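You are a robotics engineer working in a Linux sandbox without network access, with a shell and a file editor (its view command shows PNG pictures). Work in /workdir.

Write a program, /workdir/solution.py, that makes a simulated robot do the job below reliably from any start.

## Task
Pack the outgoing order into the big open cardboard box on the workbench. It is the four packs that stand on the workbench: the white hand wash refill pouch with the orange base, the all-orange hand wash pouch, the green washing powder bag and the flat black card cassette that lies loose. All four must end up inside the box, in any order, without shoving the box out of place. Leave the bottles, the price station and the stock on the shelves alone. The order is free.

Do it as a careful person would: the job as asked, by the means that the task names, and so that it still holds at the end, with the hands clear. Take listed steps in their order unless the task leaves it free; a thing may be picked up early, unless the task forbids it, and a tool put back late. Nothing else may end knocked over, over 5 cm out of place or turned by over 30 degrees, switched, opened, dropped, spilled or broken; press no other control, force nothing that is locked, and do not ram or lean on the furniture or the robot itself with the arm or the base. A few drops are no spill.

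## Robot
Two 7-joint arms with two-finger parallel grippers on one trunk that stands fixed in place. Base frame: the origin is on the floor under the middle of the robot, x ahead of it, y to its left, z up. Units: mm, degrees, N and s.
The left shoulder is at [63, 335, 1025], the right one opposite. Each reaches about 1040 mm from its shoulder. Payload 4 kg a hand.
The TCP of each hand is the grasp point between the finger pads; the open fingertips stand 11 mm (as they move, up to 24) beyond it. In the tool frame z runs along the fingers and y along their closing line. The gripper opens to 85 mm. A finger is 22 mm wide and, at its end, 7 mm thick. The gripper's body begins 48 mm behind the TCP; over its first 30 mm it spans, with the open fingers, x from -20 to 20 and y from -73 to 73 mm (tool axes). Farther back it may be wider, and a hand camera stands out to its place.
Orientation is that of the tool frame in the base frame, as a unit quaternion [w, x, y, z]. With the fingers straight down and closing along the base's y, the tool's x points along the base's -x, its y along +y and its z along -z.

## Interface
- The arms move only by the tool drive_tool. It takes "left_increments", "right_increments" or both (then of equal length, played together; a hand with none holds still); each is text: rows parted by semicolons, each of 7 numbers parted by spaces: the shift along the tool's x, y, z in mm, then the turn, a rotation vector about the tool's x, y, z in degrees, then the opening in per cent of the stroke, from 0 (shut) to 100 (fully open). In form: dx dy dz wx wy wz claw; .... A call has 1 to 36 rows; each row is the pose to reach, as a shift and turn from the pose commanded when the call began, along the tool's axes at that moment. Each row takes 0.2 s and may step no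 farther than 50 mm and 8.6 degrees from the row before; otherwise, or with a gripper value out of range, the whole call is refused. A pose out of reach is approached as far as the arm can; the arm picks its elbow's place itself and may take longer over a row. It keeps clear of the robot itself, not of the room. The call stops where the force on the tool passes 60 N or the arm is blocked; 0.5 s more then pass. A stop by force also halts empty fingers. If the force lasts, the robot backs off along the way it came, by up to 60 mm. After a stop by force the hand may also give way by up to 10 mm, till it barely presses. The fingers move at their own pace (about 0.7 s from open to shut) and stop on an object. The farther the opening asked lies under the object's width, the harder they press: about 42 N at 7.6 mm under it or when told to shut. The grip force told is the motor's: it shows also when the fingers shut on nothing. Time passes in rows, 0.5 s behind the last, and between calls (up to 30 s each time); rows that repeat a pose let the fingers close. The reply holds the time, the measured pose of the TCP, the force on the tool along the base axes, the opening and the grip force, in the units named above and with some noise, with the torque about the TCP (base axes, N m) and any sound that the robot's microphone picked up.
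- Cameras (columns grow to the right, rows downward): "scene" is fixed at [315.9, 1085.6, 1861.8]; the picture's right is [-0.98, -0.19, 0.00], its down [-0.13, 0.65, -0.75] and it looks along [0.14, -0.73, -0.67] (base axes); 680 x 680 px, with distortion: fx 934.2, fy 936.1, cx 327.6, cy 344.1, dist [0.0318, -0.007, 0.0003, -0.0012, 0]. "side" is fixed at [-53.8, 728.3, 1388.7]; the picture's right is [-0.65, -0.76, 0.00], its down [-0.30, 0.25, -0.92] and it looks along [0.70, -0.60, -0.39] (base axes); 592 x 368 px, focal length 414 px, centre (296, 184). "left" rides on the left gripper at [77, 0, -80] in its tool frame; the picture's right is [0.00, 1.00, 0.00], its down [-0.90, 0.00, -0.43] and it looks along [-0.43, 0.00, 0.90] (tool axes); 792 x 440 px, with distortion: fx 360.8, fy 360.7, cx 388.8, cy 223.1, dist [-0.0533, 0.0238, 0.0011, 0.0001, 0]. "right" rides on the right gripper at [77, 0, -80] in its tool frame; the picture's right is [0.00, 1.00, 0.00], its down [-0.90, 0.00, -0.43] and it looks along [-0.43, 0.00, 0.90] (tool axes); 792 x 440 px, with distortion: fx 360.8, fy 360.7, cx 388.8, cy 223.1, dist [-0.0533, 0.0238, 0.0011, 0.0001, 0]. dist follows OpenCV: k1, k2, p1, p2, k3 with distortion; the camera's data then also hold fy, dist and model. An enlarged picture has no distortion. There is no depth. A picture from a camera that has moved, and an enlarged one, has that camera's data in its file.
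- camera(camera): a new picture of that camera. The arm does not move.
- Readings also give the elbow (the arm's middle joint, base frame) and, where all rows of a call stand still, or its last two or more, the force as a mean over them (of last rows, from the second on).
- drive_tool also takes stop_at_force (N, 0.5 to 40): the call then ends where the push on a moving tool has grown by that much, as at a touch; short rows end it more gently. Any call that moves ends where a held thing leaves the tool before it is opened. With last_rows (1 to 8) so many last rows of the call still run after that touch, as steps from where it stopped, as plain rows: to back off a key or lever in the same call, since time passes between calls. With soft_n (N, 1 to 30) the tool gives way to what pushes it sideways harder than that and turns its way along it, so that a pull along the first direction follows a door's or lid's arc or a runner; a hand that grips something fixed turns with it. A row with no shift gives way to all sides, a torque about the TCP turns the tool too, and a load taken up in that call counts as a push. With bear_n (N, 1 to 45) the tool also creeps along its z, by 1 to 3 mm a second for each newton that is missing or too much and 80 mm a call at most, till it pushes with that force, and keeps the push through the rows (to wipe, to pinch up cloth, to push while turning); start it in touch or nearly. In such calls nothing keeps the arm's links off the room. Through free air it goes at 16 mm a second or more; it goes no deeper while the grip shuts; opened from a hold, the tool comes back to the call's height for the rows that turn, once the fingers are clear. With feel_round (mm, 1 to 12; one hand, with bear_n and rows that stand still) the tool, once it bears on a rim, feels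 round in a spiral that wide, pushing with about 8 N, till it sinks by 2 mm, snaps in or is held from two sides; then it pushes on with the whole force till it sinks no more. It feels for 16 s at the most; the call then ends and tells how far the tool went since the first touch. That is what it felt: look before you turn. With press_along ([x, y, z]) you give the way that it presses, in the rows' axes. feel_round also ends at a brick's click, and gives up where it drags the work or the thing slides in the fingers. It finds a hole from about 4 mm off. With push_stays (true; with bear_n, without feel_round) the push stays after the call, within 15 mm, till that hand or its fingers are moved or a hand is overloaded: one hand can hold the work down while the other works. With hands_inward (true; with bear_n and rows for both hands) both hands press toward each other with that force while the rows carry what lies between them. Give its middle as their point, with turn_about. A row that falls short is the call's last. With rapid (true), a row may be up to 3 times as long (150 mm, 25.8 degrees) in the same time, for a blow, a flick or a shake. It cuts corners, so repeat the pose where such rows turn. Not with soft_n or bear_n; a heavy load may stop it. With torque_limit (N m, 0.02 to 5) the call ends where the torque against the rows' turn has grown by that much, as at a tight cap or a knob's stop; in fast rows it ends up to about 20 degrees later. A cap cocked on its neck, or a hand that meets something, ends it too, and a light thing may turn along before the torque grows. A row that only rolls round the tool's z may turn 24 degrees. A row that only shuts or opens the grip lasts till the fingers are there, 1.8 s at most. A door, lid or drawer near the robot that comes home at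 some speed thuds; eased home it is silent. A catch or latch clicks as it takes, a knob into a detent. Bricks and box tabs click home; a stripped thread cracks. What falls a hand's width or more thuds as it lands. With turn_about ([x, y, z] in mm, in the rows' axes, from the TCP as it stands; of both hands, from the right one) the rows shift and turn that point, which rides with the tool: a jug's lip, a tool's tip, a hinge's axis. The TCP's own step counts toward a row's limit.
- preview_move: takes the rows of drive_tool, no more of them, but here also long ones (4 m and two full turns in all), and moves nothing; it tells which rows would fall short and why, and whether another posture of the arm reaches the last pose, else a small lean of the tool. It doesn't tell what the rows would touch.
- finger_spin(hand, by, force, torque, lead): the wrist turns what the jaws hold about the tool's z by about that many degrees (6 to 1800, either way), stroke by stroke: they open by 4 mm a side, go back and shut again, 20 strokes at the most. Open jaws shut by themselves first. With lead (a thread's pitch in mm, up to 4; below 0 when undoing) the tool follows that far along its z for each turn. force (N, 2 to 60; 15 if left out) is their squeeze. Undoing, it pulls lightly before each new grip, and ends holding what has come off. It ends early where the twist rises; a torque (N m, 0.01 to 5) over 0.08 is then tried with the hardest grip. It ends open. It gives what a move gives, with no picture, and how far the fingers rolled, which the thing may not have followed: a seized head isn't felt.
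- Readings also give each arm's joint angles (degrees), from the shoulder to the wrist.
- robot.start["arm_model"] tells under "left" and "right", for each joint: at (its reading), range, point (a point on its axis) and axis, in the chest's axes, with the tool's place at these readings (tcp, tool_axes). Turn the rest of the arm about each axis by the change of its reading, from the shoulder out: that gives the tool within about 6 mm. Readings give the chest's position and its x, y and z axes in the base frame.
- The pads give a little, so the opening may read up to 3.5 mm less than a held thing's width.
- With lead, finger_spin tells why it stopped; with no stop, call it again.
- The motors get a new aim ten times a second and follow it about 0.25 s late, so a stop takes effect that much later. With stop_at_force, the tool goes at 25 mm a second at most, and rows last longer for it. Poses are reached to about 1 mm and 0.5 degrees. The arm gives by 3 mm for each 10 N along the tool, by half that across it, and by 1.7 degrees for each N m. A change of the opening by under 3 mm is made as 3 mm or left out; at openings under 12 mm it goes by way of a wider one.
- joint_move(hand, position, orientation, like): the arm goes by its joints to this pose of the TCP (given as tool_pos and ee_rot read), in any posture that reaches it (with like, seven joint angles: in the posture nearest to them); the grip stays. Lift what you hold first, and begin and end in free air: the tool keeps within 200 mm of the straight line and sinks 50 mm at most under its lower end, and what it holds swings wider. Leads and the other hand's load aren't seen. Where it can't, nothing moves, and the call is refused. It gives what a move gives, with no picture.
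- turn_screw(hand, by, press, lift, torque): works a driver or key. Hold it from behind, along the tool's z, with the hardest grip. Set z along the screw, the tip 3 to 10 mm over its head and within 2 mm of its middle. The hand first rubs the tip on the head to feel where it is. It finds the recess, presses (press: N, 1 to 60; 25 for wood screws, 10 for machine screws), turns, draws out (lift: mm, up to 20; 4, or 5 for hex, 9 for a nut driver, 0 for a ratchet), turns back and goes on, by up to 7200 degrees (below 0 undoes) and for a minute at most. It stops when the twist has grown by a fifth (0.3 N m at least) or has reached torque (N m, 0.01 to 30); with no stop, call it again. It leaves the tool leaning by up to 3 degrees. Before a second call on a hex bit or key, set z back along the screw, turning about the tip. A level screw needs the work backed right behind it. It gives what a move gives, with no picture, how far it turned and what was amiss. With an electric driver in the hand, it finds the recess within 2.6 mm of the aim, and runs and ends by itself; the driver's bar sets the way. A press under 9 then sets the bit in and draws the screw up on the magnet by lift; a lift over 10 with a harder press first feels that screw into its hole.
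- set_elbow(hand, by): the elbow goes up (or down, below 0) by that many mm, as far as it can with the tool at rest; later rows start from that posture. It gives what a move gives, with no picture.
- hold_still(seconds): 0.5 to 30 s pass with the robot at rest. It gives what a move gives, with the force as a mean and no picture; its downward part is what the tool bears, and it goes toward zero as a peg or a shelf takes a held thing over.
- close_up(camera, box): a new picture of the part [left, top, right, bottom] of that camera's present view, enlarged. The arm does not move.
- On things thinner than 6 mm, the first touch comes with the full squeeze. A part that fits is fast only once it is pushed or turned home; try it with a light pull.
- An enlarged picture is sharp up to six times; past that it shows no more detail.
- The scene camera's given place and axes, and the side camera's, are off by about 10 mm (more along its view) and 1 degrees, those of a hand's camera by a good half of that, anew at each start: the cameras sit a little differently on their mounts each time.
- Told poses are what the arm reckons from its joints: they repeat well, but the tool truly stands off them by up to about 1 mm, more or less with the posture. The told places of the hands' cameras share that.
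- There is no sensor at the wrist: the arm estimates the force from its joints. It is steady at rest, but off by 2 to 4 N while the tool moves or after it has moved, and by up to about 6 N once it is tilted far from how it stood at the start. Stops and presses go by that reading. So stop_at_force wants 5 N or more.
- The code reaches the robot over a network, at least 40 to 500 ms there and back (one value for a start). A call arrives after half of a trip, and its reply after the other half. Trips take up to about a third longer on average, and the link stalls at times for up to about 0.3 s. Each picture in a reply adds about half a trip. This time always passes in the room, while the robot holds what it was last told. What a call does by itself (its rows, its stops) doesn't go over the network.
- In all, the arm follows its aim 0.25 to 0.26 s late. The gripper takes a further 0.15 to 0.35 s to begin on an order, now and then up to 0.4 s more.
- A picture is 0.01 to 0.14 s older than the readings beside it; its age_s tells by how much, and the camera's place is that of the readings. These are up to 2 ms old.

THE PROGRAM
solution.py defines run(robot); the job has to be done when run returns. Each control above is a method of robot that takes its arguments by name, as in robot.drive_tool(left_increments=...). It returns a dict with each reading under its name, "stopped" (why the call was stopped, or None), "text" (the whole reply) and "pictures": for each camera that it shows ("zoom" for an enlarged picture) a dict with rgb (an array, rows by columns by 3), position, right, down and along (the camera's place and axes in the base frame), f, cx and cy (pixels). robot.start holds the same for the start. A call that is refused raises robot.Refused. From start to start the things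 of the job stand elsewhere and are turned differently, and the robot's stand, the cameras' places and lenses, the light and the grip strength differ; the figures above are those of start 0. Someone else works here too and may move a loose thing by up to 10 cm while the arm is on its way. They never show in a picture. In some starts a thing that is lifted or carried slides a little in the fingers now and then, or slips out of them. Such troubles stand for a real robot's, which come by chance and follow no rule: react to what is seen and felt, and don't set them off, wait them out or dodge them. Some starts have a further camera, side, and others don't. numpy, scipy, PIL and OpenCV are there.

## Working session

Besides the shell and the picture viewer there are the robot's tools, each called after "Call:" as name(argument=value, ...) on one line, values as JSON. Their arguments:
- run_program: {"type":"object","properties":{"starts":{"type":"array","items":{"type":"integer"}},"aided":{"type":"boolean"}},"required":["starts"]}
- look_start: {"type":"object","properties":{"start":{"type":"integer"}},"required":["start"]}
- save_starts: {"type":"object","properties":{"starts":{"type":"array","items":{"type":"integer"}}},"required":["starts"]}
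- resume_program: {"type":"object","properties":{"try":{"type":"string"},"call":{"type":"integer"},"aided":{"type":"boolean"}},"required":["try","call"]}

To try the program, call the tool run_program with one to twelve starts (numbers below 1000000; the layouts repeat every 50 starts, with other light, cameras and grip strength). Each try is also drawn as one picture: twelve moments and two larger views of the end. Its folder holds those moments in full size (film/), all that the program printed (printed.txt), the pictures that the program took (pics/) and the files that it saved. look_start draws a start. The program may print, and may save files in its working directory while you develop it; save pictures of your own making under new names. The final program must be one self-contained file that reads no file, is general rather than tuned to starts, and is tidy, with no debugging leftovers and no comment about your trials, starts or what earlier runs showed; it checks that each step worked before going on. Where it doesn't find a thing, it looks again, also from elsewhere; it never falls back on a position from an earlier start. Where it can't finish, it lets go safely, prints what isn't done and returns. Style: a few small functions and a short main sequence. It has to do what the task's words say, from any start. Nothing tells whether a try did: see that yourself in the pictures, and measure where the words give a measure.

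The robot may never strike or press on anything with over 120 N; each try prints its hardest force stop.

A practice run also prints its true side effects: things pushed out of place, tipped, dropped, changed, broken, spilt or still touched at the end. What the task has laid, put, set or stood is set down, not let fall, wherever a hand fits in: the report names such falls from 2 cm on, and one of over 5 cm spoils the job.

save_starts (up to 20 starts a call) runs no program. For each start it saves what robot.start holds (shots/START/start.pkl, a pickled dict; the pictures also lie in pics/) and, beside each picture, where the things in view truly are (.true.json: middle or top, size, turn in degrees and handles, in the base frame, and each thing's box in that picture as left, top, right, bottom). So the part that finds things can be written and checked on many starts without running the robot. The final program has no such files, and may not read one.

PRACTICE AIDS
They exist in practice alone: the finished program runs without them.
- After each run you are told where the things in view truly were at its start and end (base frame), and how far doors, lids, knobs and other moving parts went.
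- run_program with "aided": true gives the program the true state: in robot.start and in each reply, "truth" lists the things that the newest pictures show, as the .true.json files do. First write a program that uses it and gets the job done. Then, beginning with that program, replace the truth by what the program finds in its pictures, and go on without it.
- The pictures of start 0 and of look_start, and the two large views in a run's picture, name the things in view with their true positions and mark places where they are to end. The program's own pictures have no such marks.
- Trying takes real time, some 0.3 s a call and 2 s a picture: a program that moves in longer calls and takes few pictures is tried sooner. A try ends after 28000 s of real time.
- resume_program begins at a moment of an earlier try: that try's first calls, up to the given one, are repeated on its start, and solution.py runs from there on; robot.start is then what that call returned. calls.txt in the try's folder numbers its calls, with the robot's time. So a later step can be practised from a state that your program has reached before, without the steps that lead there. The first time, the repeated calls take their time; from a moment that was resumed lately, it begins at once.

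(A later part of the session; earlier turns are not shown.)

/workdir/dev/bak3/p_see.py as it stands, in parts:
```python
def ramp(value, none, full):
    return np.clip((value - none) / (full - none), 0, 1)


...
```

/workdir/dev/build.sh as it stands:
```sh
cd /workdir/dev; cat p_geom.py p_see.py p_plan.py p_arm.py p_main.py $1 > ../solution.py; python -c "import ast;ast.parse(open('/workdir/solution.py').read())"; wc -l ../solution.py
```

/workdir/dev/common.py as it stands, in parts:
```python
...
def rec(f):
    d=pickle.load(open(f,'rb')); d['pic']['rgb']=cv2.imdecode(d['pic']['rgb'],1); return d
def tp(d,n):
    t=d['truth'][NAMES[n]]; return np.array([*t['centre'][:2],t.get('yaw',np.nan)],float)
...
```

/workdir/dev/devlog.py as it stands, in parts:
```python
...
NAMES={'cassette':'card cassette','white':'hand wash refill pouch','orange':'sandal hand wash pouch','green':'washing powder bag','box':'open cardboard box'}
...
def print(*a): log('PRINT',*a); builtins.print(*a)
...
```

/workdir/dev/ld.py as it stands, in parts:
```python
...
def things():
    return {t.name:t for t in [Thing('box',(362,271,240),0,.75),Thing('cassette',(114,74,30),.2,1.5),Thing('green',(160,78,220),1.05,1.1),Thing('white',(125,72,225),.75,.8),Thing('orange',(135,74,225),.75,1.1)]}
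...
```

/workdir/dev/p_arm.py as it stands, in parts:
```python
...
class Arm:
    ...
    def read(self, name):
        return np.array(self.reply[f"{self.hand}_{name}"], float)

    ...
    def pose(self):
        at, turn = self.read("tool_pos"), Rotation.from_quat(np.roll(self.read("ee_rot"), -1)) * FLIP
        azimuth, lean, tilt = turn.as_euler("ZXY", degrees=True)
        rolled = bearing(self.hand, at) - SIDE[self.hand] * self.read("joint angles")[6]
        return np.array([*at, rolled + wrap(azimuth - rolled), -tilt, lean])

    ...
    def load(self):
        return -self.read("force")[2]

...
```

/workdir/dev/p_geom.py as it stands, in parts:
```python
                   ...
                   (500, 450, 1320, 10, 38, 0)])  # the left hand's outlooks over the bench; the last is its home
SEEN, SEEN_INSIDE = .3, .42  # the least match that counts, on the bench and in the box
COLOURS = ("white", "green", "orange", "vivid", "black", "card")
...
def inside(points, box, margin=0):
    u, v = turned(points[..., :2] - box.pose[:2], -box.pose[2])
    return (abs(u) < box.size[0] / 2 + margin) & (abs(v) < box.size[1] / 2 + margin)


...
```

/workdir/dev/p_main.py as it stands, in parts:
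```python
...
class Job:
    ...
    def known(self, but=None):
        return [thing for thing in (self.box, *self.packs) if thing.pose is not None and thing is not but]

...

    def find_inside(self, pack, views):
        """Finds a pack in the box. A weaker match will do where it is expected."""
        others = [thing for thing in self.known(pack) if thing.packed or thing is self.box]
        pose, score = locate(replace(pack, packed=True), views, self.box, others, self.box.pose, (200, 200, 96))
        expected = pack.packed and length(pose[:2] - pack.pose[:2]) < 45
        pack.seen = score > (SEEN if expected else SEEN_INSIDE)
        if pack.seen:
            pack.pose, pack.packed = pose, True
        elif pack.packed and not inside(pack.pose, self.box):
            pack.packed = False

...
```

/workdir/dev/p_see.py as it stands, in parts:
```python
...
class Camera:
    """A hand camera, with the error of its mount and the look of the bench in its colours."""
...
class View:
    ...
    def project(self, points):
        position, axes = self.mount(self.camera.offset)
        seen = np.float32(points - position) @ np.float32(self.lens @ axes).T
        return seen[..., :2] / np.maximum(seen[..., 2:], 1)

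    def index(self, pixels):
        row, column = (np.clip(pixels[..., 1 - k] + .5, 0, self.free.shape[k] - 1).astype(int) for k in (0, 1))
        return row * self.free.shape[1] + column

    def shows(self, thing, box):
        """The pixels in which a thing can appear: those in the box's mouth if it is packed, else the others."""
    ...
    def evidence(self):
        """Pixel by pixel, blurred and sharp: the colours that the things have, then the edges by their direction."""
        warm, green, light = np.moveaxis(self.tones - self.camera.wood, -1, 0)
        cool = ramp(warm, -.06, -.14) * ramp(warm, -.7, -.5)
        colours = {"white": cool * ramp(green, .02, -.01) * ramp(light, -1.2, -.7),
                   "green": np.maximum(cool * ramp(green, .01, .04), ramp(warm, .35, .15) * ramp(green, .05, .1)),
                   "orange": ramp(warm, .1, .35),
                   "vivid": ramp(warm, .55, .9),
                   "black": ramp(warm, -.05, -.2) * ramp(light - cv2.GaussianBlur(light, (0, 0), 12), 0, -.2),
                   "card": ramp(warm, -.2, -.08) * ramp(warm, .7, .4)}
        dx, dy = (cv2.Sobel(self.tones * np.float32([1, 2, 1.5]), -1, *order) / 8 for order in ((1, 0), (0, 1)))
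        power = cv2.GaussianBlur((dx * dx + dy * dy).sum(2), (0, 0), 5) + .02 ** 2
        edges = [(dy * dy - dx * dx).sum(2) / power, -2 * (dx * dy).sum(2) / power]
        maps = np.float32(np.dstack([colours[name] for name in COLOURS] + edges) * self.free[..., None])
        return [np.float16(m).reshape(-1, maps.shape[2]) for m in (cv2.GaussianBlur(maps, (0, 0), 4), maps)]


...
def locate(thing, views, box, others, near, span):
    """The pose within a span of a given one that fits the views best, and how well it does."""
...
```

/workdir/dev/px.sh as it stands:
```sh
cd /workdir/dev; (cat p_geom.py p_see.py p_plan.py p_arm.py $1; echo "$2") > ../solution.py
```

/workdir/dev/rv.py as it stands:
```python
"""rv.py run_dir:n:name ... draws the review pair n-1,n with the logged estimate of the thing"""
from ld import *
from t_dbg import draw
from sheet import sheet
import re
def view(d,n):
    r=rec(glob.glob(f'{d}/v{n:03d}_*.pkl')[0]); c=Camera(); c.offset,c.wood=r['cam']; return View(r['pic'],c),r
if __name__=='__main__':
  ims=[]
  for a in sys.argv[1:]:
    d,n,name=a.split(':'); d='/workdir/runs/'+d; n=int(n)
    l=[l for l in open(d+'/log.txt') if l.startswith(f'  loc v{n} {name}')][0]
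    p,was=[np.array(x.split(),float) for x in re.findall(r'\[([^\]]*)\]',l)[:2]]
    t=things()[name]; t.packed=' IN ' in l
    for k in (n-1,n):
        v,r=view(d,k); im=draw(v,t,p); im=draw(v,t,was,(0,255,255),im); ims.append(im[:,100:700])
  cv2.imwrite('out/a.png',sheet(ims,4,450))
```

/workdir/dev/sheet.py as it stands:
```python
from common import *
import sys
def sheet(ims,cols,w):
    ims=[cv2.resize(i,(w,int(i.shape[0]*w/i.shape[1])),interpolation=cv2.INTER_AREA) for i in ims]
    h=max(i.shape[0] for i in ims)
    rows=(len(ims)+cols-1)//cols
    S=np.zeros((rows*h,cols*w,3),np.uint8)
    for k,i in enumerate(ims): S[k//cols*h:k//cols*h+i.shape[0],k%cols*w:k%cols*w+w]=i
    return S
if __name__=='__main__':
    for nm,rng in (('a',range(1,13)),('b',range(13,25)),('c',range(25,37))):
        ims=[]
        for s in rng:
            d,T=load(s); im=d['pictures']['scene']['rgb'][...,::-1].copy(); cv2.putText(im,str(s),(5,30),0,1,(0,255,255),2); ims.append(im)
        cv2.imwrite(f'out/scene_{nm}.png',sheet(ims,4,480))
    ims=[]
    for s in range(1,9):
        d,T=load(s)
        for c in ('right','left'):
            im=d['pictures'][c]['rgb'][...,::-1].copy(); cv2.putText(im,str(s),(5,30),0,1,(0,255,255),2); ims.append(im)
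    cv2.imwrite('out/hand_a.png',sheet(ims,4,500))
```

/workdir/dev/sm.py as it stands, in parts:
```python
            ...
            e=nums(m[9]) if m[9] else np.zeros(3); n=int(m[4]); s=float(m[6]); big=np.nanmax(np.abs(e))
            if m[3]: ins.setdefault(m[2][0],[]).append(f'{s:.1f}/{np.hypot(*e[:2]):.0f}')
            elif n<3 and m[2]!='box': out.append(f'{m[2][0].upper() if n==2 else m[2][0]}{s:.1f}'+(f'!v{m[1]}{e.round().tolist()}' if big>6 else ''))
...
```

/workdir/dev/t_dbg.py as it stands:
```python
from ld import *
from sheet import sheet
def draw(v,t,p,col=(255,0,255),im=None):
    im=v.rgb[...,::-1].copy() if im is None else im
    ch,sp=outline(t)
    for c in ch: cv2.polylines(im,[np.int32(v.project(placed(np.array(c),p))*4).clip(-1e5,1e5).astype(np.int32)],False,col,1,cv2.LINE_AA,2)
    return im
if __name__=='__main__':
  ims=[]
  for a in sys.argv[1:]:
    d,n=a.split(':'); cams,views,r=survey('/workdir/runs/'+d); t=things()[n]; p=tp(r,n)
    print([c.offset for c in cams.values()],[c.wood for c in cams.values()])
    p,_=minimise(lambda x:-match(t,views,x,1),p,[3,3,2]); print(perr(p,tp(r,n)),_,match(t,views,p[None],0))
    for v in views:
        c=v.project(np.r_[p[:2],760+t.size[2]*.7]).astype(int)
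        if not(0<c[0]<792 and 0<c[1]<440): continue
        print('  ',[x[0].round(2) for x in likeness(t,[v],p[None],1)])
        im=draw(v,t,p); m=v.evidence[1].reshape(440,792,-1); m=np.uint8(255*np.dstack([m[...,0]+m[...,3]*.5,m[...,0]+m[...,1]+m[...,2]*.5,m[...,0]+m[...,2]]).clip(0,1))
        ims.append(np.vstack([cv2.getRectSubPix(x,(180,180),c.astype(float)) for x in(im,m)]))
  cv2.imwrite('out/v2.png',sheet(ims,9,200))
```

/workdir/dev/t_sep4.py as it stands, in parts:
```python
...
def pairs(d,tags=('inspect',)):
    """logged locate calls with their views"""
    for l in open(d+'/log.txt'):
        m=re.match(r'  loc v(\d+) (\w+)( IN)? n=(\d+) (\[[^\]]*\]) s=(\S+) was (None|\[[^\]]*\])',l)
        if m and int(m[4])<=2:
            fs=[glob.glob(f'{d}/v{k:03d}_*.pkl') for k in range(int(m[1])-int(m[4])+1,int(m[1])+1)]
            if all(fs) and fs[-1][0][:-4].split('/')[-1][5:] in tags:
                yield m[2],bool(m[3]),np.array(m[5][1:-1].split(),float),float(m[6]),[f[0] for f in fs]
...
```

```bash
cd /workdir/dev; python sm.py 113; grep -E "box=|TAKE|CARRY|PLAN|WAY| IN " ../runs/113_start542/log.txt | sed -E 's/ j=\[[^]]*\]//; s/ err=\[[^]]*\]//; s/ box=.*\]-?[0-9.]+//; s/ sw=\S+//' | cut -c1-170 | tail -52
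```

```text
113_start537 T C1.8 c1.8 c1.4 ✓ W0.9 w0.8!v17[7.0, 5.0, -3.0] ✓ O1.3 o0.9!v22[6.0, -2.0, -2.0] ✓ box0.9[9.0, -6.0, 0.0] G1.3 g1.4 ✓ sw26 c:1.8/2,1.7/6,1.6/6,1.8/3 w:0.9/2,0.9/2,1.0/4 o:0.7/5,0.6/4 g:0.7/9
113_start538 T P29.8/42s C1.8 c1.5 c1.3 ✓ P30.7/29s W0.9 w0.8!v17[9.0, 4.0, -3.0] ✓ P27.5/15s O1.4 o0.8 ✓ P27.1/11s G1.3 g0.8 ✓ sw25 c:1.8/1,1.8/2,1.7/2,1.7/2 w:0.7/4,0.8/5,1.0/4 o:0.5/17,0.7/2 g:0.9/6
113_start539 T P6.1/27s C1.8 c1.8 c1.5 ✓ P5.6/14s W0.9 w0.6 ✓ P6.2/11s O1.5 o0.7 ✓ P5.9/5s G0.9 g0.9 ✓ sw28 c:1.7/1,1.7/2,1.7/1,1.6/1 w:0.4/4,0.4/14,0.5/10 o:0.8/3,0.5/19 g:0.9/6
113_start540 T P4.9/19s C1.8 c1.8 c1.6 ✓ W0.8 w0.5!v17[9.0, -5.0, -4.0] ✓ O1.2 o0.7 ✓ G1.2 g0.9 ✓ sw43 c:1.8/2,1.8/2,1.8/1,1.8/2 w:0.4/3,0.4/4,0.6/5 o:0.5/2,0.8/4 g:1.0/4
113_start541 T C1.8 c1.6 c0.2!v12[-51.0, 32.0, -14.0] TAKE cassette✗ C1.8 TAKE cassette✗ P14.1/44s W0.8 w0.7 ✓ P14.8/30s O1.4 o0.8!v22[-8.0, -1.0, -3.0] ✓ P15.1/23s G1.4 g0.9 ✓ P12.2/10s C1.8 STOP@taket=462 TAKE cassette✗ P12.6/10s C1.8 STOP@taket=492 TAKE cassette✗ P12.1/10s C1.8 STOP@taket=524 TAKE cassette✗ P11.8/10s C1.8 STOP@taket=554 TAKE cassette✗ P12.4/9s C1.8 c1.8 STOP@still_theret=588 c1.7 STOP@taket=591 TAKE cassette✗ P12.8/10s C1.8 c1.8 c1.3 ✓ sw15 w:0.5/3,0.5/4,0.3/4,0.3/7,0.3/2,0.3/7 o:1.0/2,1.1/1,1.1/1 g:0.7/1,0.7/1 c:1.2/0
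113_start542 T C1.9 c1.6 c1.1 ✓ W0.9 w0.6 ✓ O1.3 o0.7!v22[-7.0, -3.0, -1.0] ✓ G1.3 g1.5 ✓ sw23 c:1.8/2,1.7/1,1.7/1,1.6/1 w:0.4/23,0.4/23,0.4/7 o:0.5/171,0.6/17 g:0.6/36
113_start543 T P4.7/14s C1.8 c1.7 c1.1 ✓ P6.6/21s W0.9 w0.6!v17[-12.0, -4.0, 1.0] ✓ P5.8/9s O1.3 o1.1 ✓ P5.6/4s G1.4 g1.3 ✓ sw24 c:1.3/1,1.4/2,1.4/2,1.3/1 w:0.8/5,0.7/6,0.7/5 o:0.9/3,1.1/2 g:1.0/6
    lower t=172 r [626.8  57.4 986.6  57.3   4.1  -5. ] F=[ 0.   0.8 -7.2] w=4.9 ext=-59:60 uvz=[ -6   2 -72] 
    lower t=175 r [627.5  57.9 951.1  57.3   3.9  -4.5] F=[ 1.6  0.5 -3.7] w=4.5 ext=-69:60 uvz=[ -7   2 -71] STOP row 8 (right hand): the force on the tool changed by as
    lower t=176 r [626.6  58.1 949.7  57.3   3.9  -4.5] F=[ 0.7 -0.2 -0.7] w=4.5 ext=-69:58 uvz=[ -7   2 -72] STOP row 4 (right hand): the force on the tool changed by as
    let_go t=178 r [627.   58.1 949.5  57.3   3.7  -4.7] F=[ 0.1 -0.7  0.3] w=55.3 ext=-76:46 uvz=[-15  14 -72] 
    let_go t=179 r [626.1  57.6 962.3  57.3   4.2  -4.7] F=[ 0.  -0.5 -0.4] w=55.3 ext=-77:47 uvz=[-15  13 -85] 
    let_go t=182 r [626.8  58.2 980.6  57.3   4.1  -4.7] F=[0.8 0.6 0.5] w=55.3 ext=-77:45 uvz=[ -16   13 -104] 
    let_go t=184 r [625.3  56.5 995.7  57.1   4.7  -4.9] F=[ 1.1 -0.5 -0.9] w=55.3 ext=-75:48 uvz=[ -14   13 -119] 
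    let_go t=187 r [ 622.5   54.8 1009.6   57.3    5.    -5.5] F=[ 1.6 -0.5  0.4] w=55.3 ext=-72:51 uvz=[ -11   12 -133] 
    let_go t=190 r [ 618.8   52.4 1025.3   57.1    6.4   -5.5] F=[ 0.8  0.5 -0.3] w=55.3 ext=-68:55 uvz=[  -7   10 -148] 
    let_go t=193 r [ 581.5   29.9 1212.6   57.5   16.3   -9.9] F=[ 0.6 -0.3 -0.4] w=55.3 ext=-29:94 uvz=[  32  -10 -336] 
CARRY white -> True
  loc v19 white IN n=2 [589.8  37.2  52.4] s=0.36 was [625.1  50.1  57.2] err [-22.2   4.6   nan] z877
  loc v19 cassette IN n=2 [754.  123.3 -22.2] s=1.69 was [754.3 120.3 -21.7] err [-0.5  1.2 -0.2] z781
PLAN 2.7 0s ['orange', 'green'] [ 6. 24. -2.  1.  1. -2. 12. 58. 14. 10.  8. -4. 79. -0.]
WAY [ 488 -315  946  -31   24   -1] [ 605  151 1221   55   34   -2] [664 203 957  55  34  -2] [664 203 957  55  34  -2] gf 33.6
TAKE orange -> True
    carry t=234 r [ 486.8 -313.7 1218.6  -31.9   22.3   -2.4] F=[ 0.3  0.  -8.4] w=1.8 ext=-63:65 uvz=[ -3  -4 -74] 
    carry t=239 r [ 605.5  150.4 1220.6   55.3   33.5   -1.6] F=[ 2.2 -0.9 -6.6] w=1.8 ext=-69:63 uvz=[  2  -3 -78] 
    lower t=242 r [662.8 202.3 994.3  55.5  33.3  -2.1] F=[ 2.1 -0.4 -6.4] w=1.8 ext=-69:65 uvz=[ -1   1 -83] 
    lower t=245 r [663.7 203.3 960.3  55.4  33.8  -1.8] F=[ 1.8  0.7 -2.8] w=1.8 ext=-69:64 uvz=[  1   0 -82] STOP row 8 (right hand): the force on the tool changed by as
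    lower t=246 r [663.7 203.5 958.8  55.5  33.8  -1.8] F=[1.6 1.3 0.2] w=1.8 ext=-68:63 uvz=[  1   1 -81] STOP row 4 (right hand): the force on the tool changed by as mu
    let_go t=249 r [663.7 203.1 957.8  55.4  33.9  -2. ] F=[ 1.4  1.1 -1.3] w=54.9 ext=-70:61 uvz=[  0  13 -80] 
    let_go t=251 r [664.2 203.8 972.3  55.4  33.4  -1.8] F=[ 2.2 -0.6  0.2] w=55.3 ext=-60:62 uvz=[  4  18 -95] 
    let_go t=254 r [663.9 203.7 988.1  55.4  33.5  -1.7] F=[ 2.3 -0.2  1.3] w=55.3 ext=-60:62 uvz=[   4   17 -111] 
    let_go t=257 r [ 661.5  201.4 1004.5   55.4   34.    -1.9] F=[1.3 0.1 0. ] w=55.3 ext=-57:65 uvz=[   7   17 -126] 
    let_go t=260 r [ 656.9  198.4 1018.3   55.4   33.6   -1.8] F=[1.1 0.9 0.5] w=55.3 ext=-52:70 uvz=[  13   15 -140] 
    let_go t=262 r [ 654.1  195.5 1033.9   55.4   33.6   -1.8] F=[2.  0.5 1.2] w=55.3 ext=-48:74 uvz=[  17   14 -156] 
    let_go t=266 r [ 603.4  150.7 1222.    55.4   33.5   -2.3] F=[0.5 0.6 0.4] w=55.3 ext=18:140 uvz=[  82   -2 -344] 
CARRY orange -> True
  loc v24 orange IN n=2 [510.  121.1 -71. ] s=0.50 was [671.7 213.2  55.4] err [  44.5 -165.5    nan] z878
  loc v24 white IN n=2 [590.4  36.2  54.1] s=0.38 was [589.8  37.2  52.4] err [-22.5   4.2   nan] z877
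  loc v24 cassette IN n=2 [753.9 122.6 -21.3] s=1.70 was [754.  123.3 -22.2] err [-0.3  0.5  0.7] z781
PLAN 1.5 0s ['green'] [ 13.  12.  19. -10.  33.  10. -62.  40. -41.  -1.   0.  -8.   8.   4.]
WAY [802 441 933  96  12 -19] [ 589  167 1205  -59   13    3] [599 165 940 -59  11   0] [599 165 940 -59  11   0] gf 34.5
TAKE green -> True
    carry t=310 l [ 762.1  436.3 1203.3   96.1   11.9  -28.5] F=[-1.5  1.1 -9.2] w=5.9 ext=-74:74 uvz=[  0 -11 -69] 
    carry t=316 l [ 590.8  166.9 1203.1  -58.4   13.6    3. ] F=[  0.8  -1.1 -10.1] w=5.6 ext=-75:72 uvz=[  1   7 -73] 
    lower t=320 l [599.  164.3 979.6 -58.6  10.9   0.6] F=[-0.4 -0.8 -6.4] w=4.9 ext=-75:71 uvz=[ -1   2 -73] 
    lower t=322 l [597.4 163.5 969.7 -58.7  10.4   0.2] F=[-2.  -1.8 -1.9] w=4.9 ext=-73:70 uvz=[  0   2 -71] STOP row 5 (left hand): the force on the tool changed by as 
    lower t=324 l [597.2 162.1 965.3 -58.8  10.6   0.3] F=[-4.2 -1.9  1.7] w=3.8 ext=-74:70 uvz=[ -1   3 -69] STOP row 4 (left hand): the force on the tool changed by as 
    let_go t=326 l [596.7 161.5 965.1 -58.9  10.5   0.4] F=[-1.4  0.7 -0.9] w=55.3 ext=-82:71 uvz=[ -2 -10 -76] 
    let_go t=327 l [600.9 168.4 975.7 -58.9  10.9   0.5] F=[-1.5 -0.4 -3.1] w=55.3 ext=-84:72 uvz=[  0 -14 -84] 
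    let_go t=330 l [597.8 164.5 995.6 -58.5  10.8   0.5] F=[-2.   0.9 -2.6] w=55.3 ext=-90:72 uvz=[  -3  -15 -108] 
    let_go t=332 l [ 598.   164.3 1012.1  -58.7   11.     0.5] F=[ 0.3 -0.3  1.2] w=54.9 ext=-101:81 uvz=[  -5  -58 -154] 
    let_go t=335 l [ 597.1  165.1 1024.9  -58.8   11.1    0.4] F=[0.1 0.5 0. ] w=54.9 ext=-99:82 uvz=[  -4  -57 -166] 
    let_go t=338 l [ 595.7  165.1 1040.8  -58.8   11.4    1. ] F=[-1.  -0.2  0.5] w=54.9 ext=-99:83 uvz=[  -3  -56 -182] 
    let_go t=341 l [ 587.9  166.8 1203.8  -58.4   13.7    2.9] F=[-1.7 -0.8  0.1] w=54.9 ext=-94:89 uvz=[   2  -50 -345] 
CARRY green -> True
  loc v29 green IN n=2 [568.5 167.  -25.9] s=0.62 was [601.2 168.1 -58.7] err [ 8.1 35.   nan] z859
  loc v29 orange IN n=2 [755.1 226.6  61. ] s=0.56 was [510.  121.1 -71. ] err [15.1  7.1  nan] z801
  loc v29 white IN n=2 [611.9  57.3  52.6] s=0.42 was [590.4  36.2  54.1] err [7.4 0.7 nan] z877
  loc v29 cassette IN n=2 [753.7 114.9 -13.8] s=1.61 was [753.9 122.6 -21.3] err [ 1.  -0.9  1.2] z781
```

View /workdir/runs/113_start542/film.png

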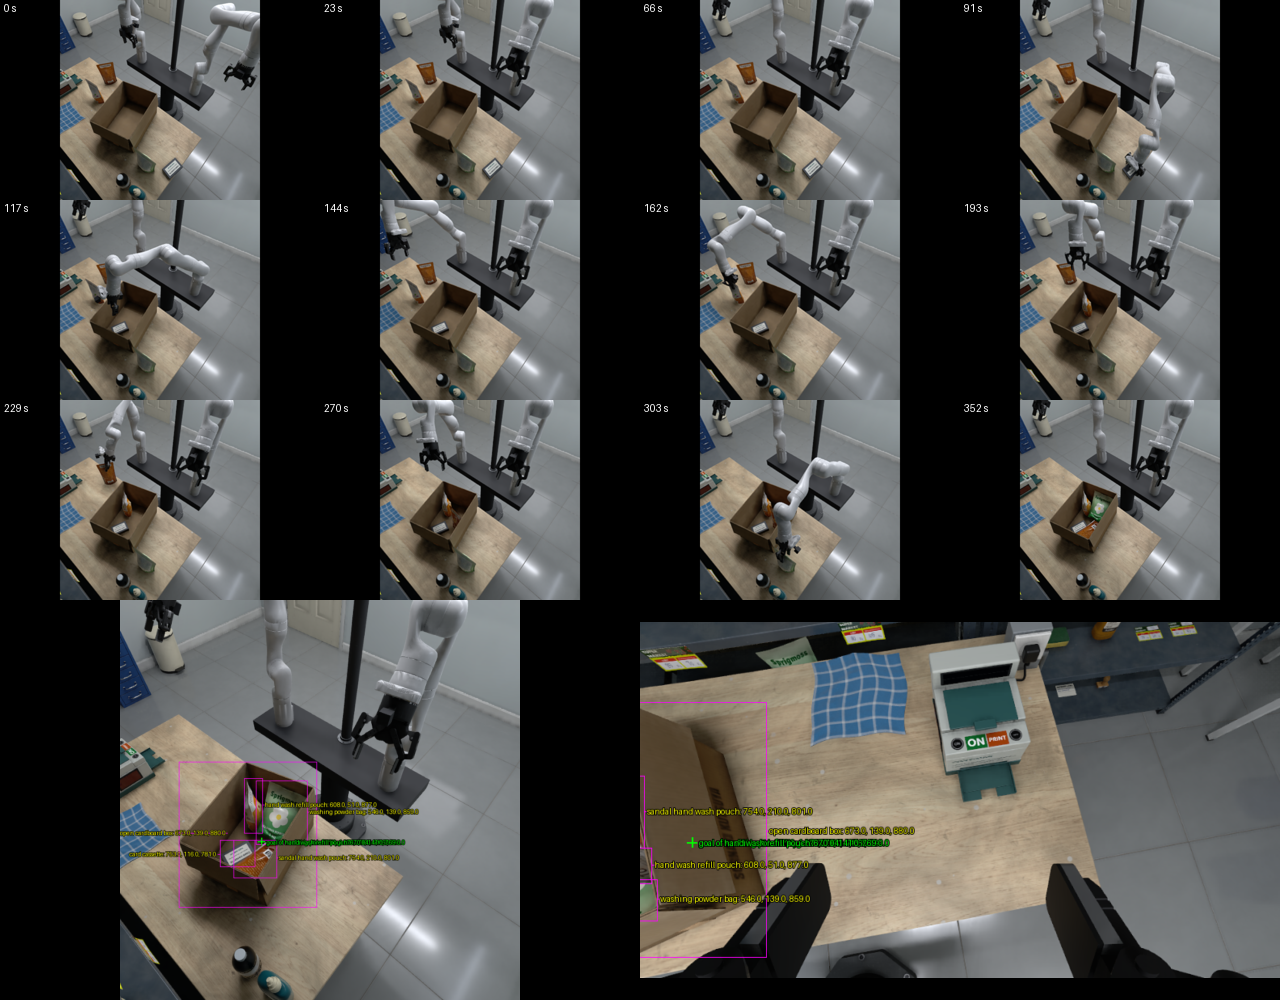

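```bash
cd /workdir/dev; cat common.py | head -40; cat t_rev.py; grep -E "loc v1[0-6]|^    (take|still)|PLAN" ../runs/113_start541/log.txt | sed -E 's/ j=\[[^]]*\]//; s/ sw=\S+//' | cut -c1-190 | awk 'NR<12 || NR>22'
```

```text
import pickle, json, glob, os, numpy as np, cv2
def load(s):
    d=pickle.load(open(f'/workdir/shots/{s}/start.pkl','rb'))
    T={}
    for f in glob.glob(f'/workdir/shots/{s}/pics/*.true.json'):
        for t in json.load(open(f))['things']: T[t['name']]=t
    return d,T
def starts(): return sorted(int(x) for x in os.listdir('/workdir/shots'))
from scipy.spatial.transform import Rotation as Rot
def proj(pic,P):
    P=np.asarray(P,float)-pic['position']
    x,y,z=P@pic['right'],P@pic['down'],P@pic['along']
    x,y=x/z,y/z
    if 'dist' in pic:
        k1,k2,p1,p2,k3=pic['dist']; r2=x*x+y*y; f=1+k1*r2+k2*r2*r2+k3*r2**3
        x,y=x*f+2*p1*x*y+p2*(r2+2*x*x),y*f+p1*(r2+2*y*y)+2*p2*x*y
    return np.stack([pic['cx']+pic['f']*x,pic['cy']+pic.get('fy',pic['f'])*y],-1)
def rectify(pic,o,u,v,nu,nv):
    a,b=np.meshgrid(np.arange(nu),np.arange(nv))
    uv=proj(pic,np.array(o)+a[...,None]*np.array(u)+b[...,None]*np.array(v)).astype(np.float32)
    return cv2.remap(pic['rgb'],uv[...,0],uv[...,1],cv2.INTER_LINEAR)
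NAMES={'cassette':'card cassette','white':'hand wash refill pouch','orange':'sandal hand wash pouch','green':'washing powder bag','box':'open cardboard box'}
np.set_printoptions(precision=2, suppress=True, linewidth=170)
def rec(f):
    d=pickle.load(open(f,'rb')); d['pic']['rgb']=cv2.imdecode(d['pic']['rgb'],1); return d
def tp(d,n):
    t=d['truth'][NAMES[n]]; return np.array([*t['centre'][:2],t.get('yaw',np.nan)],float)
def dirs(): return sorted(os.path.dirname(f) for f in glob.glob('/workdir/runs/*/sv_right_3.pkl'))
from rv import *
import time
out=[]
for d in sorted(g for r in sys.argv[1:] for g in glob.glob(f'/workdir/runs/{r}*')):
    L=open(d+'/log.txt').read().split('\n'); ns=sorted(int(f.split('/')[-1][1:4]) for f in glob.glob(d+'/v*_review.pkl'))[1::2]; row=[]
    for n in ns:
        (a,_),(b,r)=view(d,n-1),view(d,n); T=things()
        for name,p,pk in r['things']: T[name].pose,T[name].packed=p,pk
        box=T['box']; box.pose=tp(r,'box')
        for name in ('cassette','green','white','orange'):
            t=T[name]; tr=tp(r,name); others=[box]+[o for o in T.values() if o.packed and o is not t]
            for o in others[1:]: o.pose=np.r_[tp(r,o.name)[:2],o.pose[2]]
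            was=t.packed; t.packed=True
            p,s=locate(t,[a,b],box,others,box.pose,np.array([200,200,96]))
            e=np.linalg.norm(p[:2]-tr[:2]) if p is not None else np.nan
            if was and t.soft:
                p2,s2=locate(t,[a,b],box,others,t.pose,np.array([30,30,20])); e2=np.linalg.norm(p2[:2]-tr[:2]) if p2 is not None else np.nan
                row.append(f'{name[0].upper()}{s:.1f}/{e:.0f}({s2:.1f}/{e2:.0f})')
            elif was: row.append(f'C{s:.1f}/{e:.0f}')
            else: row.append(f'{name[0]}{s:.1f}')
            t.packed=was
        row.append('|')
    print(d.split('/')[-1],' '.join(row),flush=True)
PLAN 1.1 2s ['cassette', 'white', 'orange', 'green'] [  5.  11.  -5.   1.   1.   1. -91.  55. -33.  -0.   2.  -2.   6.  -1.]
  loc v10 cassette n=2 [488.  308.1 -23. ] s=1.82 was [487.2 308.4 -21.4] err [ 1.2 -0.4 -0. ] z775
    take t=87 l [488.9 308.  869.4 -23.1  11.3  -0.2] err=[0.  0.2 0.4] F=[0.6 0.1 2.1] w=85.2 
  loc v11 cassette n=1 [488.7 307.8 -23.3] s=1.55 was [488.  308.1 -23. ] err [ 2.  -0.5 -0.3] z775
    still_there t=91 l [490.  307.3 809.6 -23.5  11.3   0.4] err=[ 0.4 -0.1 -0.4] F=[0.2 0.  2.5] w=85.2 
  loc v12 cassette n=1 [488.  302.5 -30.3] s=0.17 was [488.7 307.8 -23.3] err [-51.2  32.1 -14.3] z775
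PLAN 0.9 1s ['cassette', 'white', 'orange', 'green'] [ -3.  11.   7.   2.  -3.   5. -89.  56. -35.   0.  -2.  -5.   4.  -2.]
  loc v14 cassette n=2 [516.5 248.1 -16.1] s=1.81 was [488.7 307.8 -23.3] err [ 0.8 -0.7 -0.1] z775
PLAN 14.1 44s ['white', 'orange', 'green', 'cassette'] [   1.   16.   12.    1.   19.    4. -117.  -54.   -7.   -1.   19.  -12.   16.    5.]
  loc v16 white n=2 [ 705.3 -458.     5.9] s=0.78 was [ 711.6 -456.8    8.1] err [-2.1 -3.8 -3.1] z872
    take t=158 r [ 705.  -456.  1024.7    6.1   15.6   -3.3] err=[-0.1  0.1 -0.8] F=[-1.1 -0.1  0. ] w=55.2 
    take t=462 l [476.4 259.5 907.7 -16.   12.6  -0.2] err=[ 0.3  0.  38.7] F=[ 0.3  0.6 -0.7] w=85.2 STOP row 32 (left hand): the force on the tool changed by as muc
PLAN 12.6 10s ['cassette'] [ -2.  13.  -0. -42.   1.   2.  50. -58. -44.   0.   6.  -1.   4.  -1.]
    take t=492 l [476.1 260.2 896.3 -16.5  12.7   0.2] err=[-0.3  0.6 27.3] F=[-0.5  0.1  0.6] w=85.2 STOP row 35 (left hand): the force on the tool changed by as muc
PLAN 12.1 10s ['cassette'] [ -2.  13.  -0. -42.   1.   2.  50. -58. -44.   0.   6.  -1.   4.  -1.]
    take t=524 l [476.9 259.6 879.7 -17.1  12.8  -0.5] err=[ 0.4 -0.2 10.7] F=[-0.8  3.2  0.2] w=85.2 STOP row 36 (left hand): the force on the tool changed by as muc
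PLAN 11.8 10s ['cassette'] [ 15.  13.  -2. -42.   2.  -1.  51. -60. -49.   0.  -3.  -1.   0.  -1.]
    take t=554 l [476.1 259.5 877.  -16.6  12.8   0. ] err=[-0.1  0.2  8. ] F=[0.  1.5 0.5] w=85.2 STOP row 36 (left hand): the force on the tool changed by as muc
PLAN 12.4 9s ['cassette'] [  5.  13.  -2. -42.   3.  -0.  49. -58. -46.   0.   0.  -3.   1.   1.]
    take t=585 l [476.9 259.5 869.3 -17.1  12.8  -0. ] err=[ 0.3 -0.4  0.3] F=[-1.8  1.4  2.5] w=85.2 
    still_there t=588 l [476.3 259.7 853.3 -16.7  13.   -0.1] err=[-0.1  0.7 43.3] F=[ 0.7  1.2 -0.4] w=85.2 STOP row 3 (left hand): the force on the tool changed by as much
    take t=591 l [476.6 259.6 834.9 -16.7  12.8  -0.2] err=[ 0.2  0.6 50.9] F=[-0.3  0.8  0.1] w=85.2 STOP row 6 (left hand): the force on the tool changed by as much
PLAN 12.8 10s ['cassette'] [ -1.  13.  -4. -42.   4.   0.  49. -58. -45.  -0.   1.  -1.   3.  -2.]
    take t=623 l [476.7 260.  869.4 -16.6  12.2   0. ] err=[0.4 0.3 0.4] F=[-1.2  0.7  3. ] w=85.2 
    still_there t=627 l [477.  259.3 809.3 -16.5  12.5  -0. ] err=[ 0.  -0.1 -0.7] F=[-0.1  1.8  0.7] w=85.2 
    take t=630 l [476.7 259.4 784.4 -17.   12.9  -0. ] err=[-0.3 -0.   0.4] F=[-0.2  2.3  2.6] w=85.2 
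    take t=632 l [477.3 259.4 785.  -16.9  13.   -0.2] err=[0.6 0.  0.6] F=[-1.   1.3  1.7] w=74.0 
```

```bash
cd /workdir/dev; cat rv.py; python - <<'E'
from common import *
ims=[rec(f)['pic']['rgb'] for f in sorted(glob.glob('/workdir/runs/113_start542/v02[34]_*.pkl'))]
cv2.imwrite('out/a.png',np.vstack(ims)[...,::-1])
E
```

```text
"""rv.py run_dir:n:name ... draws the review pair n-1,n with the logged estimate of the thing"""
from ld import *
from t_dbg import draw
from sheet import sheet
import re
def view(d,n):
    r=rec(glob.glob(f'{d}/v{n:03d}_*.pkl')[0]); c=Camera(); c.offset,c.wood=r['cam']; return View(r['pic'],c),r
if __name__=='__main__':
  ims=[]
  for a in sys.argv[1:]:
    d,n,name=a.split(':'); d='/workdir/runs/'+d; n=int(n)
    l=[l for l in open(d+'/log.txt') if l.startswith(f'  loc v{n} {name}')][0]
    p,was=[np.array(x.split(),float) for x in re.findall(r'\[([^\]]*)\]',l)[:2]]
    t=things()[name]; t.packed=' IN ' in l
    for k in (n-1,n):
        v,r=view(d,k); im=draw(v,t,p); im=draw(v,t,was,(0,255,255),im); ims.append(im[:,100:700])
  cv2.imwrite('out/a.png',sheet(ims,4,450))
```

View /workdir/dev/out/a.png

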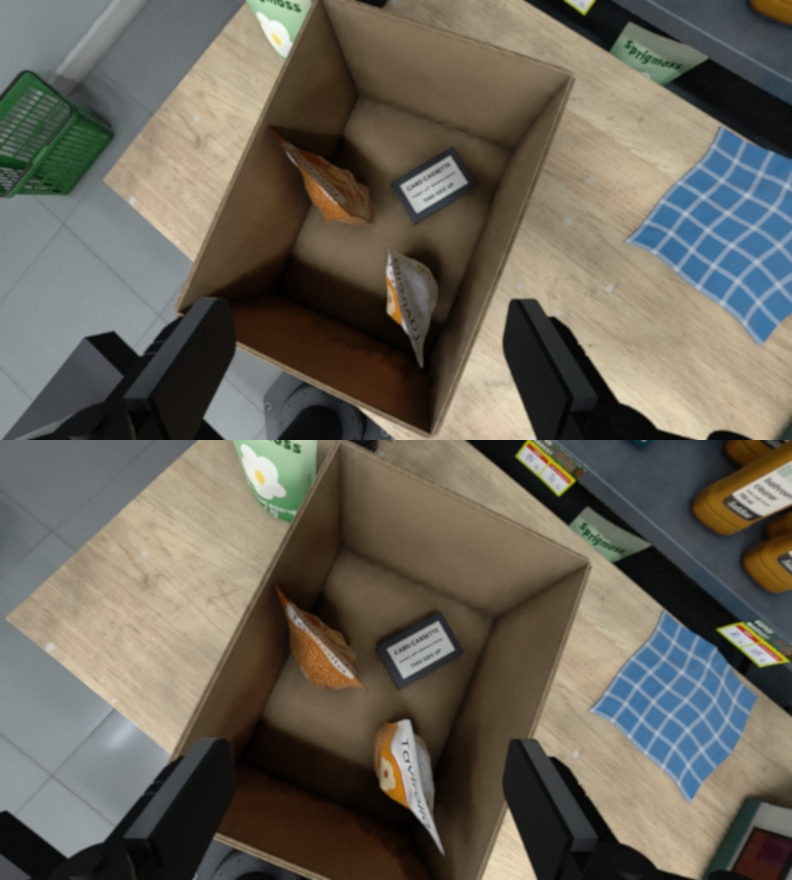

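```bash
cd /workdir/dev; export OMP_NUM_THREADS=1; cat > t_viv.py <<'E'
from rv import *
rows=[]
for d in sorted(g for r in sys.argv[1:] for g in glob.glob(f'/workdir/runs/{r}*')):
    fs=sorted(glob.glob(d+'/v*_review.pkl'))
    if not fs: continue
    W=[];O=[]
    for k,f in enumerate(fs):
        v,r=view(d,int(f.split('/')[-1][1:4])); T=things(); box=T['box']; box.pose=tp(r,'box'); t=T['orange']; t.packed=True
        m=v.shows(t,box).reshape(v.free.shape)>0; tn=v.tones-v.camera.wood; viv=(tn[...,0]>.72)&m
        n=sum(pk for _,_,pk in r['things'])
        pk={a:c for a,b,c in r['things']}
        if k<2: W.append(tn[viv])
        elif pk['orange']:
            c=r['truth'][NAMES['orange']]['centre']; px=v.project(np.array([c])+np.array([[0,0,z] for z in (-60,-30,0,30,60)])); mm=np.zeros(m.shape,np.uint8)
            for p in px: cv2.circle(mm,tuple(int(x) for x in p),16,1,-1)
            O.append(tn[viv&(mm>0)])
    W=np.vstack(W); O=np.vstack(O) if O else np.zeros((0,3))
    f=lambda a,k:np.percentile(a[:,k],[10,50,90]).round(2) if len(a)>20 else '-'
    print(d.split('/')[-1],'wall',len(W)//2,f(W,2),f(W,1),' pouch',len(O),f(O,2),f(O,1))
E
python t_viv.py 113 112 111 110
```

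```text
110_start508 wall 255 [-2.19 -2.09 -1.93] [-0.05  0.01  0.08]  pouch 2745 [-1.7  -1.26 -0.87] [-0.08  0.2   0.42]
110_start509 wall 51 [-2.27 -1.86 -1.81] [-0.01  0.02  0.05]  pouch 6938 [-1.61 -1.41 -1.13] [-0.04  0.04  0.33]
110_start510 wall 310 [-1.99 -1.86 -1.73] [-0.06  0.01  0.08]  pouch 4144 [-1.68 -1.46 -1.2 ] [-0.1  -0.03  0.18]
110_start511 wall 14 [-2.17 -2.11 -2.05] [0.   0.04 0.07]  pouch 3672 [-1.64 -1.4  -1.01] [0.   0.13 0.3 ]
110_start512 wall 834 [-2.02 -1.75 -1.65] [0.01 0.04 0.07]  pouch 3644 [-1.3  -0.91 -0.61] [0.04 0.12 0.26]
110_start513 wall 2158 [-1.9  -1.74 -1.58] [-0.03  0.02  0.06]  pouch 5316 [-1.27 -0.94 -0.64] [0.04 0.15 0.3 ]
110_start514 wall 167 [-2.02 -1.9  -1.79] [-0.02  0.02  0.06]  pouch 2984 [-1.23 -0.93 -0.69] [0.04 0.13 0.23]
111_start518 wall 1 - -  pouch 3448 [-1.75 -1.35 -0.96] [-0.07  0.14  0.37]
111_start519 wall 400 [-1.8  -1.63 -1.59] [0.   0.03 0.05]  pouch 3907 [-1.47 -1.06 -0.72] [0.02 0.21 0.39]
111_start520 wall 3 - -  pouch 7445 [-1.12 -0.73 -0.48] [0.09 0.15 0.26]
111_start521 wall 568 [-1.85 -1.71 -1.6 ] [-0.02  0.02  0.06]  pouch 3328 [-0.95 -0.72 -0.58] [0.04 0.11 0.22]
111_start523 wall 95 [-1.93 -1.83 -1.75] [-0.01  0.04  0.07]  pouch 5162 [-1.66 -1.26 -0.69] [-0.11  0.08  0.36]
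111_start526 wall 1102 [-1.82 -1.68 -1.58] [-0.01  0.04  0.09]  pouch 2596 [-1.29 -0.97 -0.58] [0.01 0.11 0.25]
111_start527 wall 6000 [-1.87 -1.72 -1.62] [0.01 0.04 0.07]  pouch 3951 [-1.35 -1.04 -0.75] [0.07 0.13 0.34]
112_start528 wall 0 - -  pouch 3855 [-1.46 -1.16 -0.87] [-0.02  0.08  0.27]
112_start529 wall 2282 [-1.96 -1.87 -1.72] [-0.03  0.    0.04]  pouch 4505 [-1.54 -1.34 -1.06] [0.01 0.08 0.17]
112_start531 wall 84 [-2.31 -2.12 -1.88] [-0.06  0.01  0.08]  pouch 5472 [-1.3  -1.02 -0.77] [0.04 0.12 0.22]
112_start532 wall 43 [-1.67 -1.63 -1.61] [0.02 0.04 0.05]  pouch 3997 [-1.23 -0.83 -0.4 ] [0.09 0.28 0.49]
112_start533 wall 284 [-2.37 -2.25 -2.16] [-0.08  0.01  0.08]  pouch 3430 [-1.88 -1.59 -1.14] [-0.1   0.04  0.2 ]
112_start535 wall 4279 [-2.12 -2.01 -1.9 ] [0.   0.04 0.07]  pouch 1083 [-1.87 -0.95 -0.78] [0.02 0.09 0.22]
112_start536 wall 507 [-2.15 -2.07 -1.99] [0.03 0.06 0.08]  pouch 3753 [-1.79 -1.58 -1.26] [-0.04  0.04  0.26]
113_start537 wall 9 - -  pouch 3121 [-1.55 -1.31 -1.01] [0.03 0.14 0.3 ]
113_start538 wall 0 - -  pouch 3579 [-1.51 -1.27 -1.03] [0.06 0.13 0.24]
113_start539 wall 12 [-2.12 -2.03 -1.99] [-0.    0.03  0.05]  pouch 3697 [-1.7  -1.49 -1.15] [-0.09 -0.    0.11]
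113_start540 wall 21 [-1.89 -1.87 -1.84] [0.02 0.04 0.06]  pouch 4614 [-1.45 -1.28 -0.95] [-0.01  0.11  0.27]
113_start541 wall 1585 [-1.49 -1.18 -0.92] [-0.06  0.07  0.25]  pouch 11481 [-0.94 -0.7  -0.48] [0.07 0.13 0.23]
113_start542 wall 6273 [-1.97 -1.79 -1.63] [-0.01  0.04  0.08]  pouch 3837 [-1.21 -0.75 -0.52] [0.06 0.14 0.27]
113_start543 wall 59 [-2.1  -2.   -1.93] [-0.04 -0.01  0.03]  pouch 5079 [-1.22 -0.94 -0.72] [0.07 0.14 0.26]
```

```bash
cd /workdir/dev; export OMP_NUM_THREADS=1; cat > t_rev2.py <<'E'
import ld
from ld import *
SRC=open('p_see.py').read()
VAR={'old':'ramp(warm, .55, .9)','gate':'ramp(warm, .55, .9) * ramp(light, -2.1, -1.4)'}
VIEWS={}
for k,v in VAR.items():
    ns=dict(ld.__dict__); exec(SRC.replace('"vivid": ramp(warm, .55, .9)','"vivid": '+v),ns); VIEWS[k]=ns['View']
def one(d):
    ns=sorted(int(f.split('/')[-1][1:4]) for f in glob.glob(d+'/v*_review.pkl'))[1::2]; rows=[]
    for n in ns:
        rs=[rec(glob.glob(f'{d}/v{k:03d}_*.pkl')[0]) for k in (n-1,n)]; r=rs[1]
        if not r['truth']: return []
        c=Camera(); c.offset,c.wood=r['cam']
        for vi,var in enumerate(VAR):
            vs=[VIEWS[var](x['pic'],c) for x in rs]; T=things()
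            for name,p,pk in r['things']:
                if name in T: T[name].pose,T[name].packed=p,pk
            box=T['box']; box.pose=tp(r,'box')
            for name in ('green','white','orange')[vi:]:
                t=T[name]; tr=tp(r,name); z=r['truth'][NAMES[name]]['centre'][2]; others=[box]+[o for o in T.values() if o.packed and o is not t]
                q=replace(t,packed=True)
                p,s=locate(q,vs,box,others,box.pose,(200,200,96)); e=np.linalg.norm(p[:2]-tr[:2]); s2=e2=e0=np.nan
                if t.packed:
                    p2,s2=locate(q,vs,box,others,t.pose,(30,30,36)); e2=np.linalg.norm(p2[:2]-tr[:2]); e0=np.linalg.norm(t.pose[:2]-tr[:2])
                rows.append((d.split('/')[-1],n,var,name,t.packed,bool(inside(tr,box)),z,s,e,s2,e2,e0))
    return rows
if __name__=='__main__':
    from multiprocessing import Pool
    D=sorted(g for r in sys.argv[1:] for g in glob.glob(f'/workdir/runs/{r}*'))
    with Pool(2) as P: R=sum(P.map(one,D,1),[])
    pickle.dump(R,open('out/rev2.pkl','wb')); print(len(R))
E
time python t_rev2.py 107 108 109 110 111 112 113
```

```text
1005
real	4m11.428s
user	8m10.356s
sys	0m1.646s
```

```bash
cd /workdir/dev; cat > t_rev3.py <<'E'
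import pickle,numpy as np
R=pickle.load(open('out/rev2.pkl','rb')); np.set_printoptions(precision=2,suppress=True,linewidth=200)
for name in ('green','white','orange'):
  for var in sorted({r[2] for r in R})[::-1]:
    A=np.array([r[7:] for r in R if r[2]==var and r[3]==name and r[4] and r[6]>870]); B=np.array([r[7] for r in R if r[2]==var and r[3]==name and not r[5]])
    if not len(A): continue
    print(name,var,len(A),'wide s',np.percentile(A[:,0],[0,5,50]),'e',np.percentile(A[:,1],[50,90,97,100]),'| local s',np.percentile(A[:,2],[0,5,50]),'e',np.percentile(A[:,3],[50,90,97,100]),'| prior e',np.percentile(A[:,4],[50,90,97,100]),'| absent',len(B),np.percentile(B,[50,90,97,100]))
for r in R:
    if r[4] and r[2]!='x' and (r[8]>35 or r[10]>30): print(r[:4],r[6],np.array(r[7:]))
E
python t_rev3.py
```

```text
green old 53 wide s [0.28 0.36 0.8 ] e [ 4.37  9.99 18.46 40.02] | local s [0.25 0.33 0.78] e [ 3.71 10.13 17.96 30.37] | prior e [18.22 33.86 40.38 48.79] | absent 147 [0.09 0.13 0.15 0.19]
white old 151 wide s [0.25 0.3  0.6 ] e [ 4.83 13.65 21.69 40.5 ] | local s [0.25 0.3  0.6 ] e [ 4.92 13.71 22.46 40.16] | prior e [ 6.09 19.32 26.13 40.12] | absent 50 [0.11 0.18 0.23 0.27]
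white gate 151 wide s [0.2  0.29 0.57] e [ 4.86 13.51 20.34 48.75] | local s [0.23 0.29 0.57] e [ 4.76 12.65 18.24 40.05] | prior e [ 6.09 19.32 26.13 40.12] | absent 50 [0.09 0.14 0.16 0.2 ]
orange old 106 wide s [0.43 0.5  0.69] e [  4.2   17.64  38.88 171.82] | local s [0.41 0.5  0.69] e [ 4.3  16.91 19.4  40.52] | prior e [ 6.78 20.66 27.88 32.92] | absent 94 [0.19 0.35 0.44 0.63]
orange gate 106 wide s [0.39 0.43 0.63] e [ 4.3  16.25 18.87 37.39] | local s [0.39 0.43 0.62] e [ 4.23 16.74 19.08 37.08] | prior e [ 6.78 20.66 27.88 32.92] | absent 94 [0.13 0.28 0.39 0.42]
('108_start446', 29, 'old', 'green') 875.0 [ 0.55  2.9   0.34 30.37 48.79]
('110_start508', 29, 'old', 'orange') 877.0 [ 0.7  41.39  0.69 40.52  1.79]
('110_start508', 29, 'gate', 'orange') 877.0 [ 0.65 37.39  0.65 37.08  1.79]
('110_start509', 31, 'gate', 'white') 877.0 [ 0.29 48.75  0.25 11.35  3.57]
('110_start509', 33, 'old', 'orange') 878.0 [ 0.66 48.62  0.64 10.67  0.72]
('110_start509', 33, 'gate', 'orange') 878.0 [ 0.54 35.05  0.55 35.1   0.72]
('111_start518', 24, 'old', 'white') 877.0 [ 0.39 30.56  0.39 30.73  1.69]
('111_start523', 29, 'old', 'green') 875.0 [ 0.28 40.02  0.25  3.71 19.97]
('111_start523', 29, 'old', 'orange') 877.0 [ 0.65 78.09  0.59  7.22 24.33]
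('113_start541', 29, 'old', 'white') 877.0 [ 0.28 40.5   0.27 40.16  3.88]
('113_start541', 29, 'gate', 'white') 877.0 [ 0.28 40.39  0.27 40.05  3.88]
('113_start541', 49, 'old', 'white') 877.0 [ 0.28  1.61  0.3  38.45  4.49]
('113_start541', 49, 'gate', 'white') 877.0 [ 0.3  38.21  0.3   2.42  4.49]
('113_start542', 24, 'old', 'orange') 878.0 [  0.5  171.82   0.41  12.23  20.04]
('113_start542', 29, 'old', 'green') 859.0 [ 0.58 33.61  0.51 55.92 62.37]
('113_start542', 29, 'old', 'orange') 801.0 [  0.56  26.36   0.12 266.08 259.74]
('113_start542', 29, 'gate', 'orange') 801.0 [  0.56  26.34   0.09 266.01 259.74]
```

```bash
cd /workdir/dev; python - <<'E'
s=open('p_main.py').read()
old=s[s.index('    def find_inside'):s.index('        if pack.seen:\n            pack.pose, pack.packed = pose, True')]
new='''    def find_inside(self, pack, views):
        """Finds a pack in the box. A match counts for less away from where the pack is expected."""
        others = [thing for thing in self.known(pack) if thing.packed or thing is self.box]
        search = partial(locate, replace(pack, packed=True), views, self.box, others)
        pose, score = search(self.box.pose, (200, 200, 96))
        score -= UNEXPECTED
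        if pack.packed:
            pose, score = max((pose, score), search(pack.pose, (35, 35, 36)), key=lambda found: found[1])
        pack.seen = score > SEEN
'''
open('p_main.py','w').write(s.replace(old,new))
s=open('p_geom.py').read()
s=s.replace("SEEN, SEEN_INSIDE = .3, .42  # the least match that counts, on the bench and in the box","SEEN, UNEXPECTED = .3, .12  # the least match that counts, and how much more it takes at a surprising spot in the box")
open('p_geom.py','w').write(s)
s=open('p_see.py').read()
s=s.replace('"vivid": ramp(warm, .55, .9),','"vivid": ramp(warm, .55, .9) * ramp(light, -2.1, -1.4),')
open('p_see.py','w').write(s)
E
grep -n "SEEN_INSIDE" p_*.py; awk 'length>120' p_geom.py p_main.py p_see.py p_plan.py p_arm.py; diff bak8/p_main.py p_main.py; sh build.sh devlog.py
python - <<'E'
s=open('/workdir/dev/sm.py').read()
s=s.replace("if m[3]: ins.setdefault(m[2][0],[]).append(f'{s:.1f}/{np.hypot(*e[:2]):.0f}')","if m[3]: ins.setdefault(m[2][0],[]).append(f'{s:.1f}/{np.hypot(*e[:2]):.0f}') if s<.4 or np.hypot(*e[:2])>22 else 0")
open('/workdir/dev/sm.py','w').write(s)
E
```

```text
170c170
<         """Finds a pack in the box. A weaker match will do where it is expected."""
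---
>         """Finds a pack in the box. A match counts for less away from where the pack is expected."""
172,174c172,177
<         pose, score = locate(replace(pack, packed=True), views, self.box, others, self.box.pose, (200, 200, 96))
<         expected = pack.packed and length(pose[:2] - pack.pose[:2]) < 45
<         pack.seen = score > (SEEN if expected else SEEN_INSIDE)
---
>         search = partial(locate, replace(pack, packed=True), views, self.box, others)
>         pose, score = search(self.box.pose, (200, 200, 96))
>         score -= UNEXPECTED
>         if pack.packed:
>             pose, score = max((pose, score), search(pack.pose, (35, 35, 36)), key=lambda found: found[1])
>         pack.seen = score > SEEN
1006 ../solution.py
```

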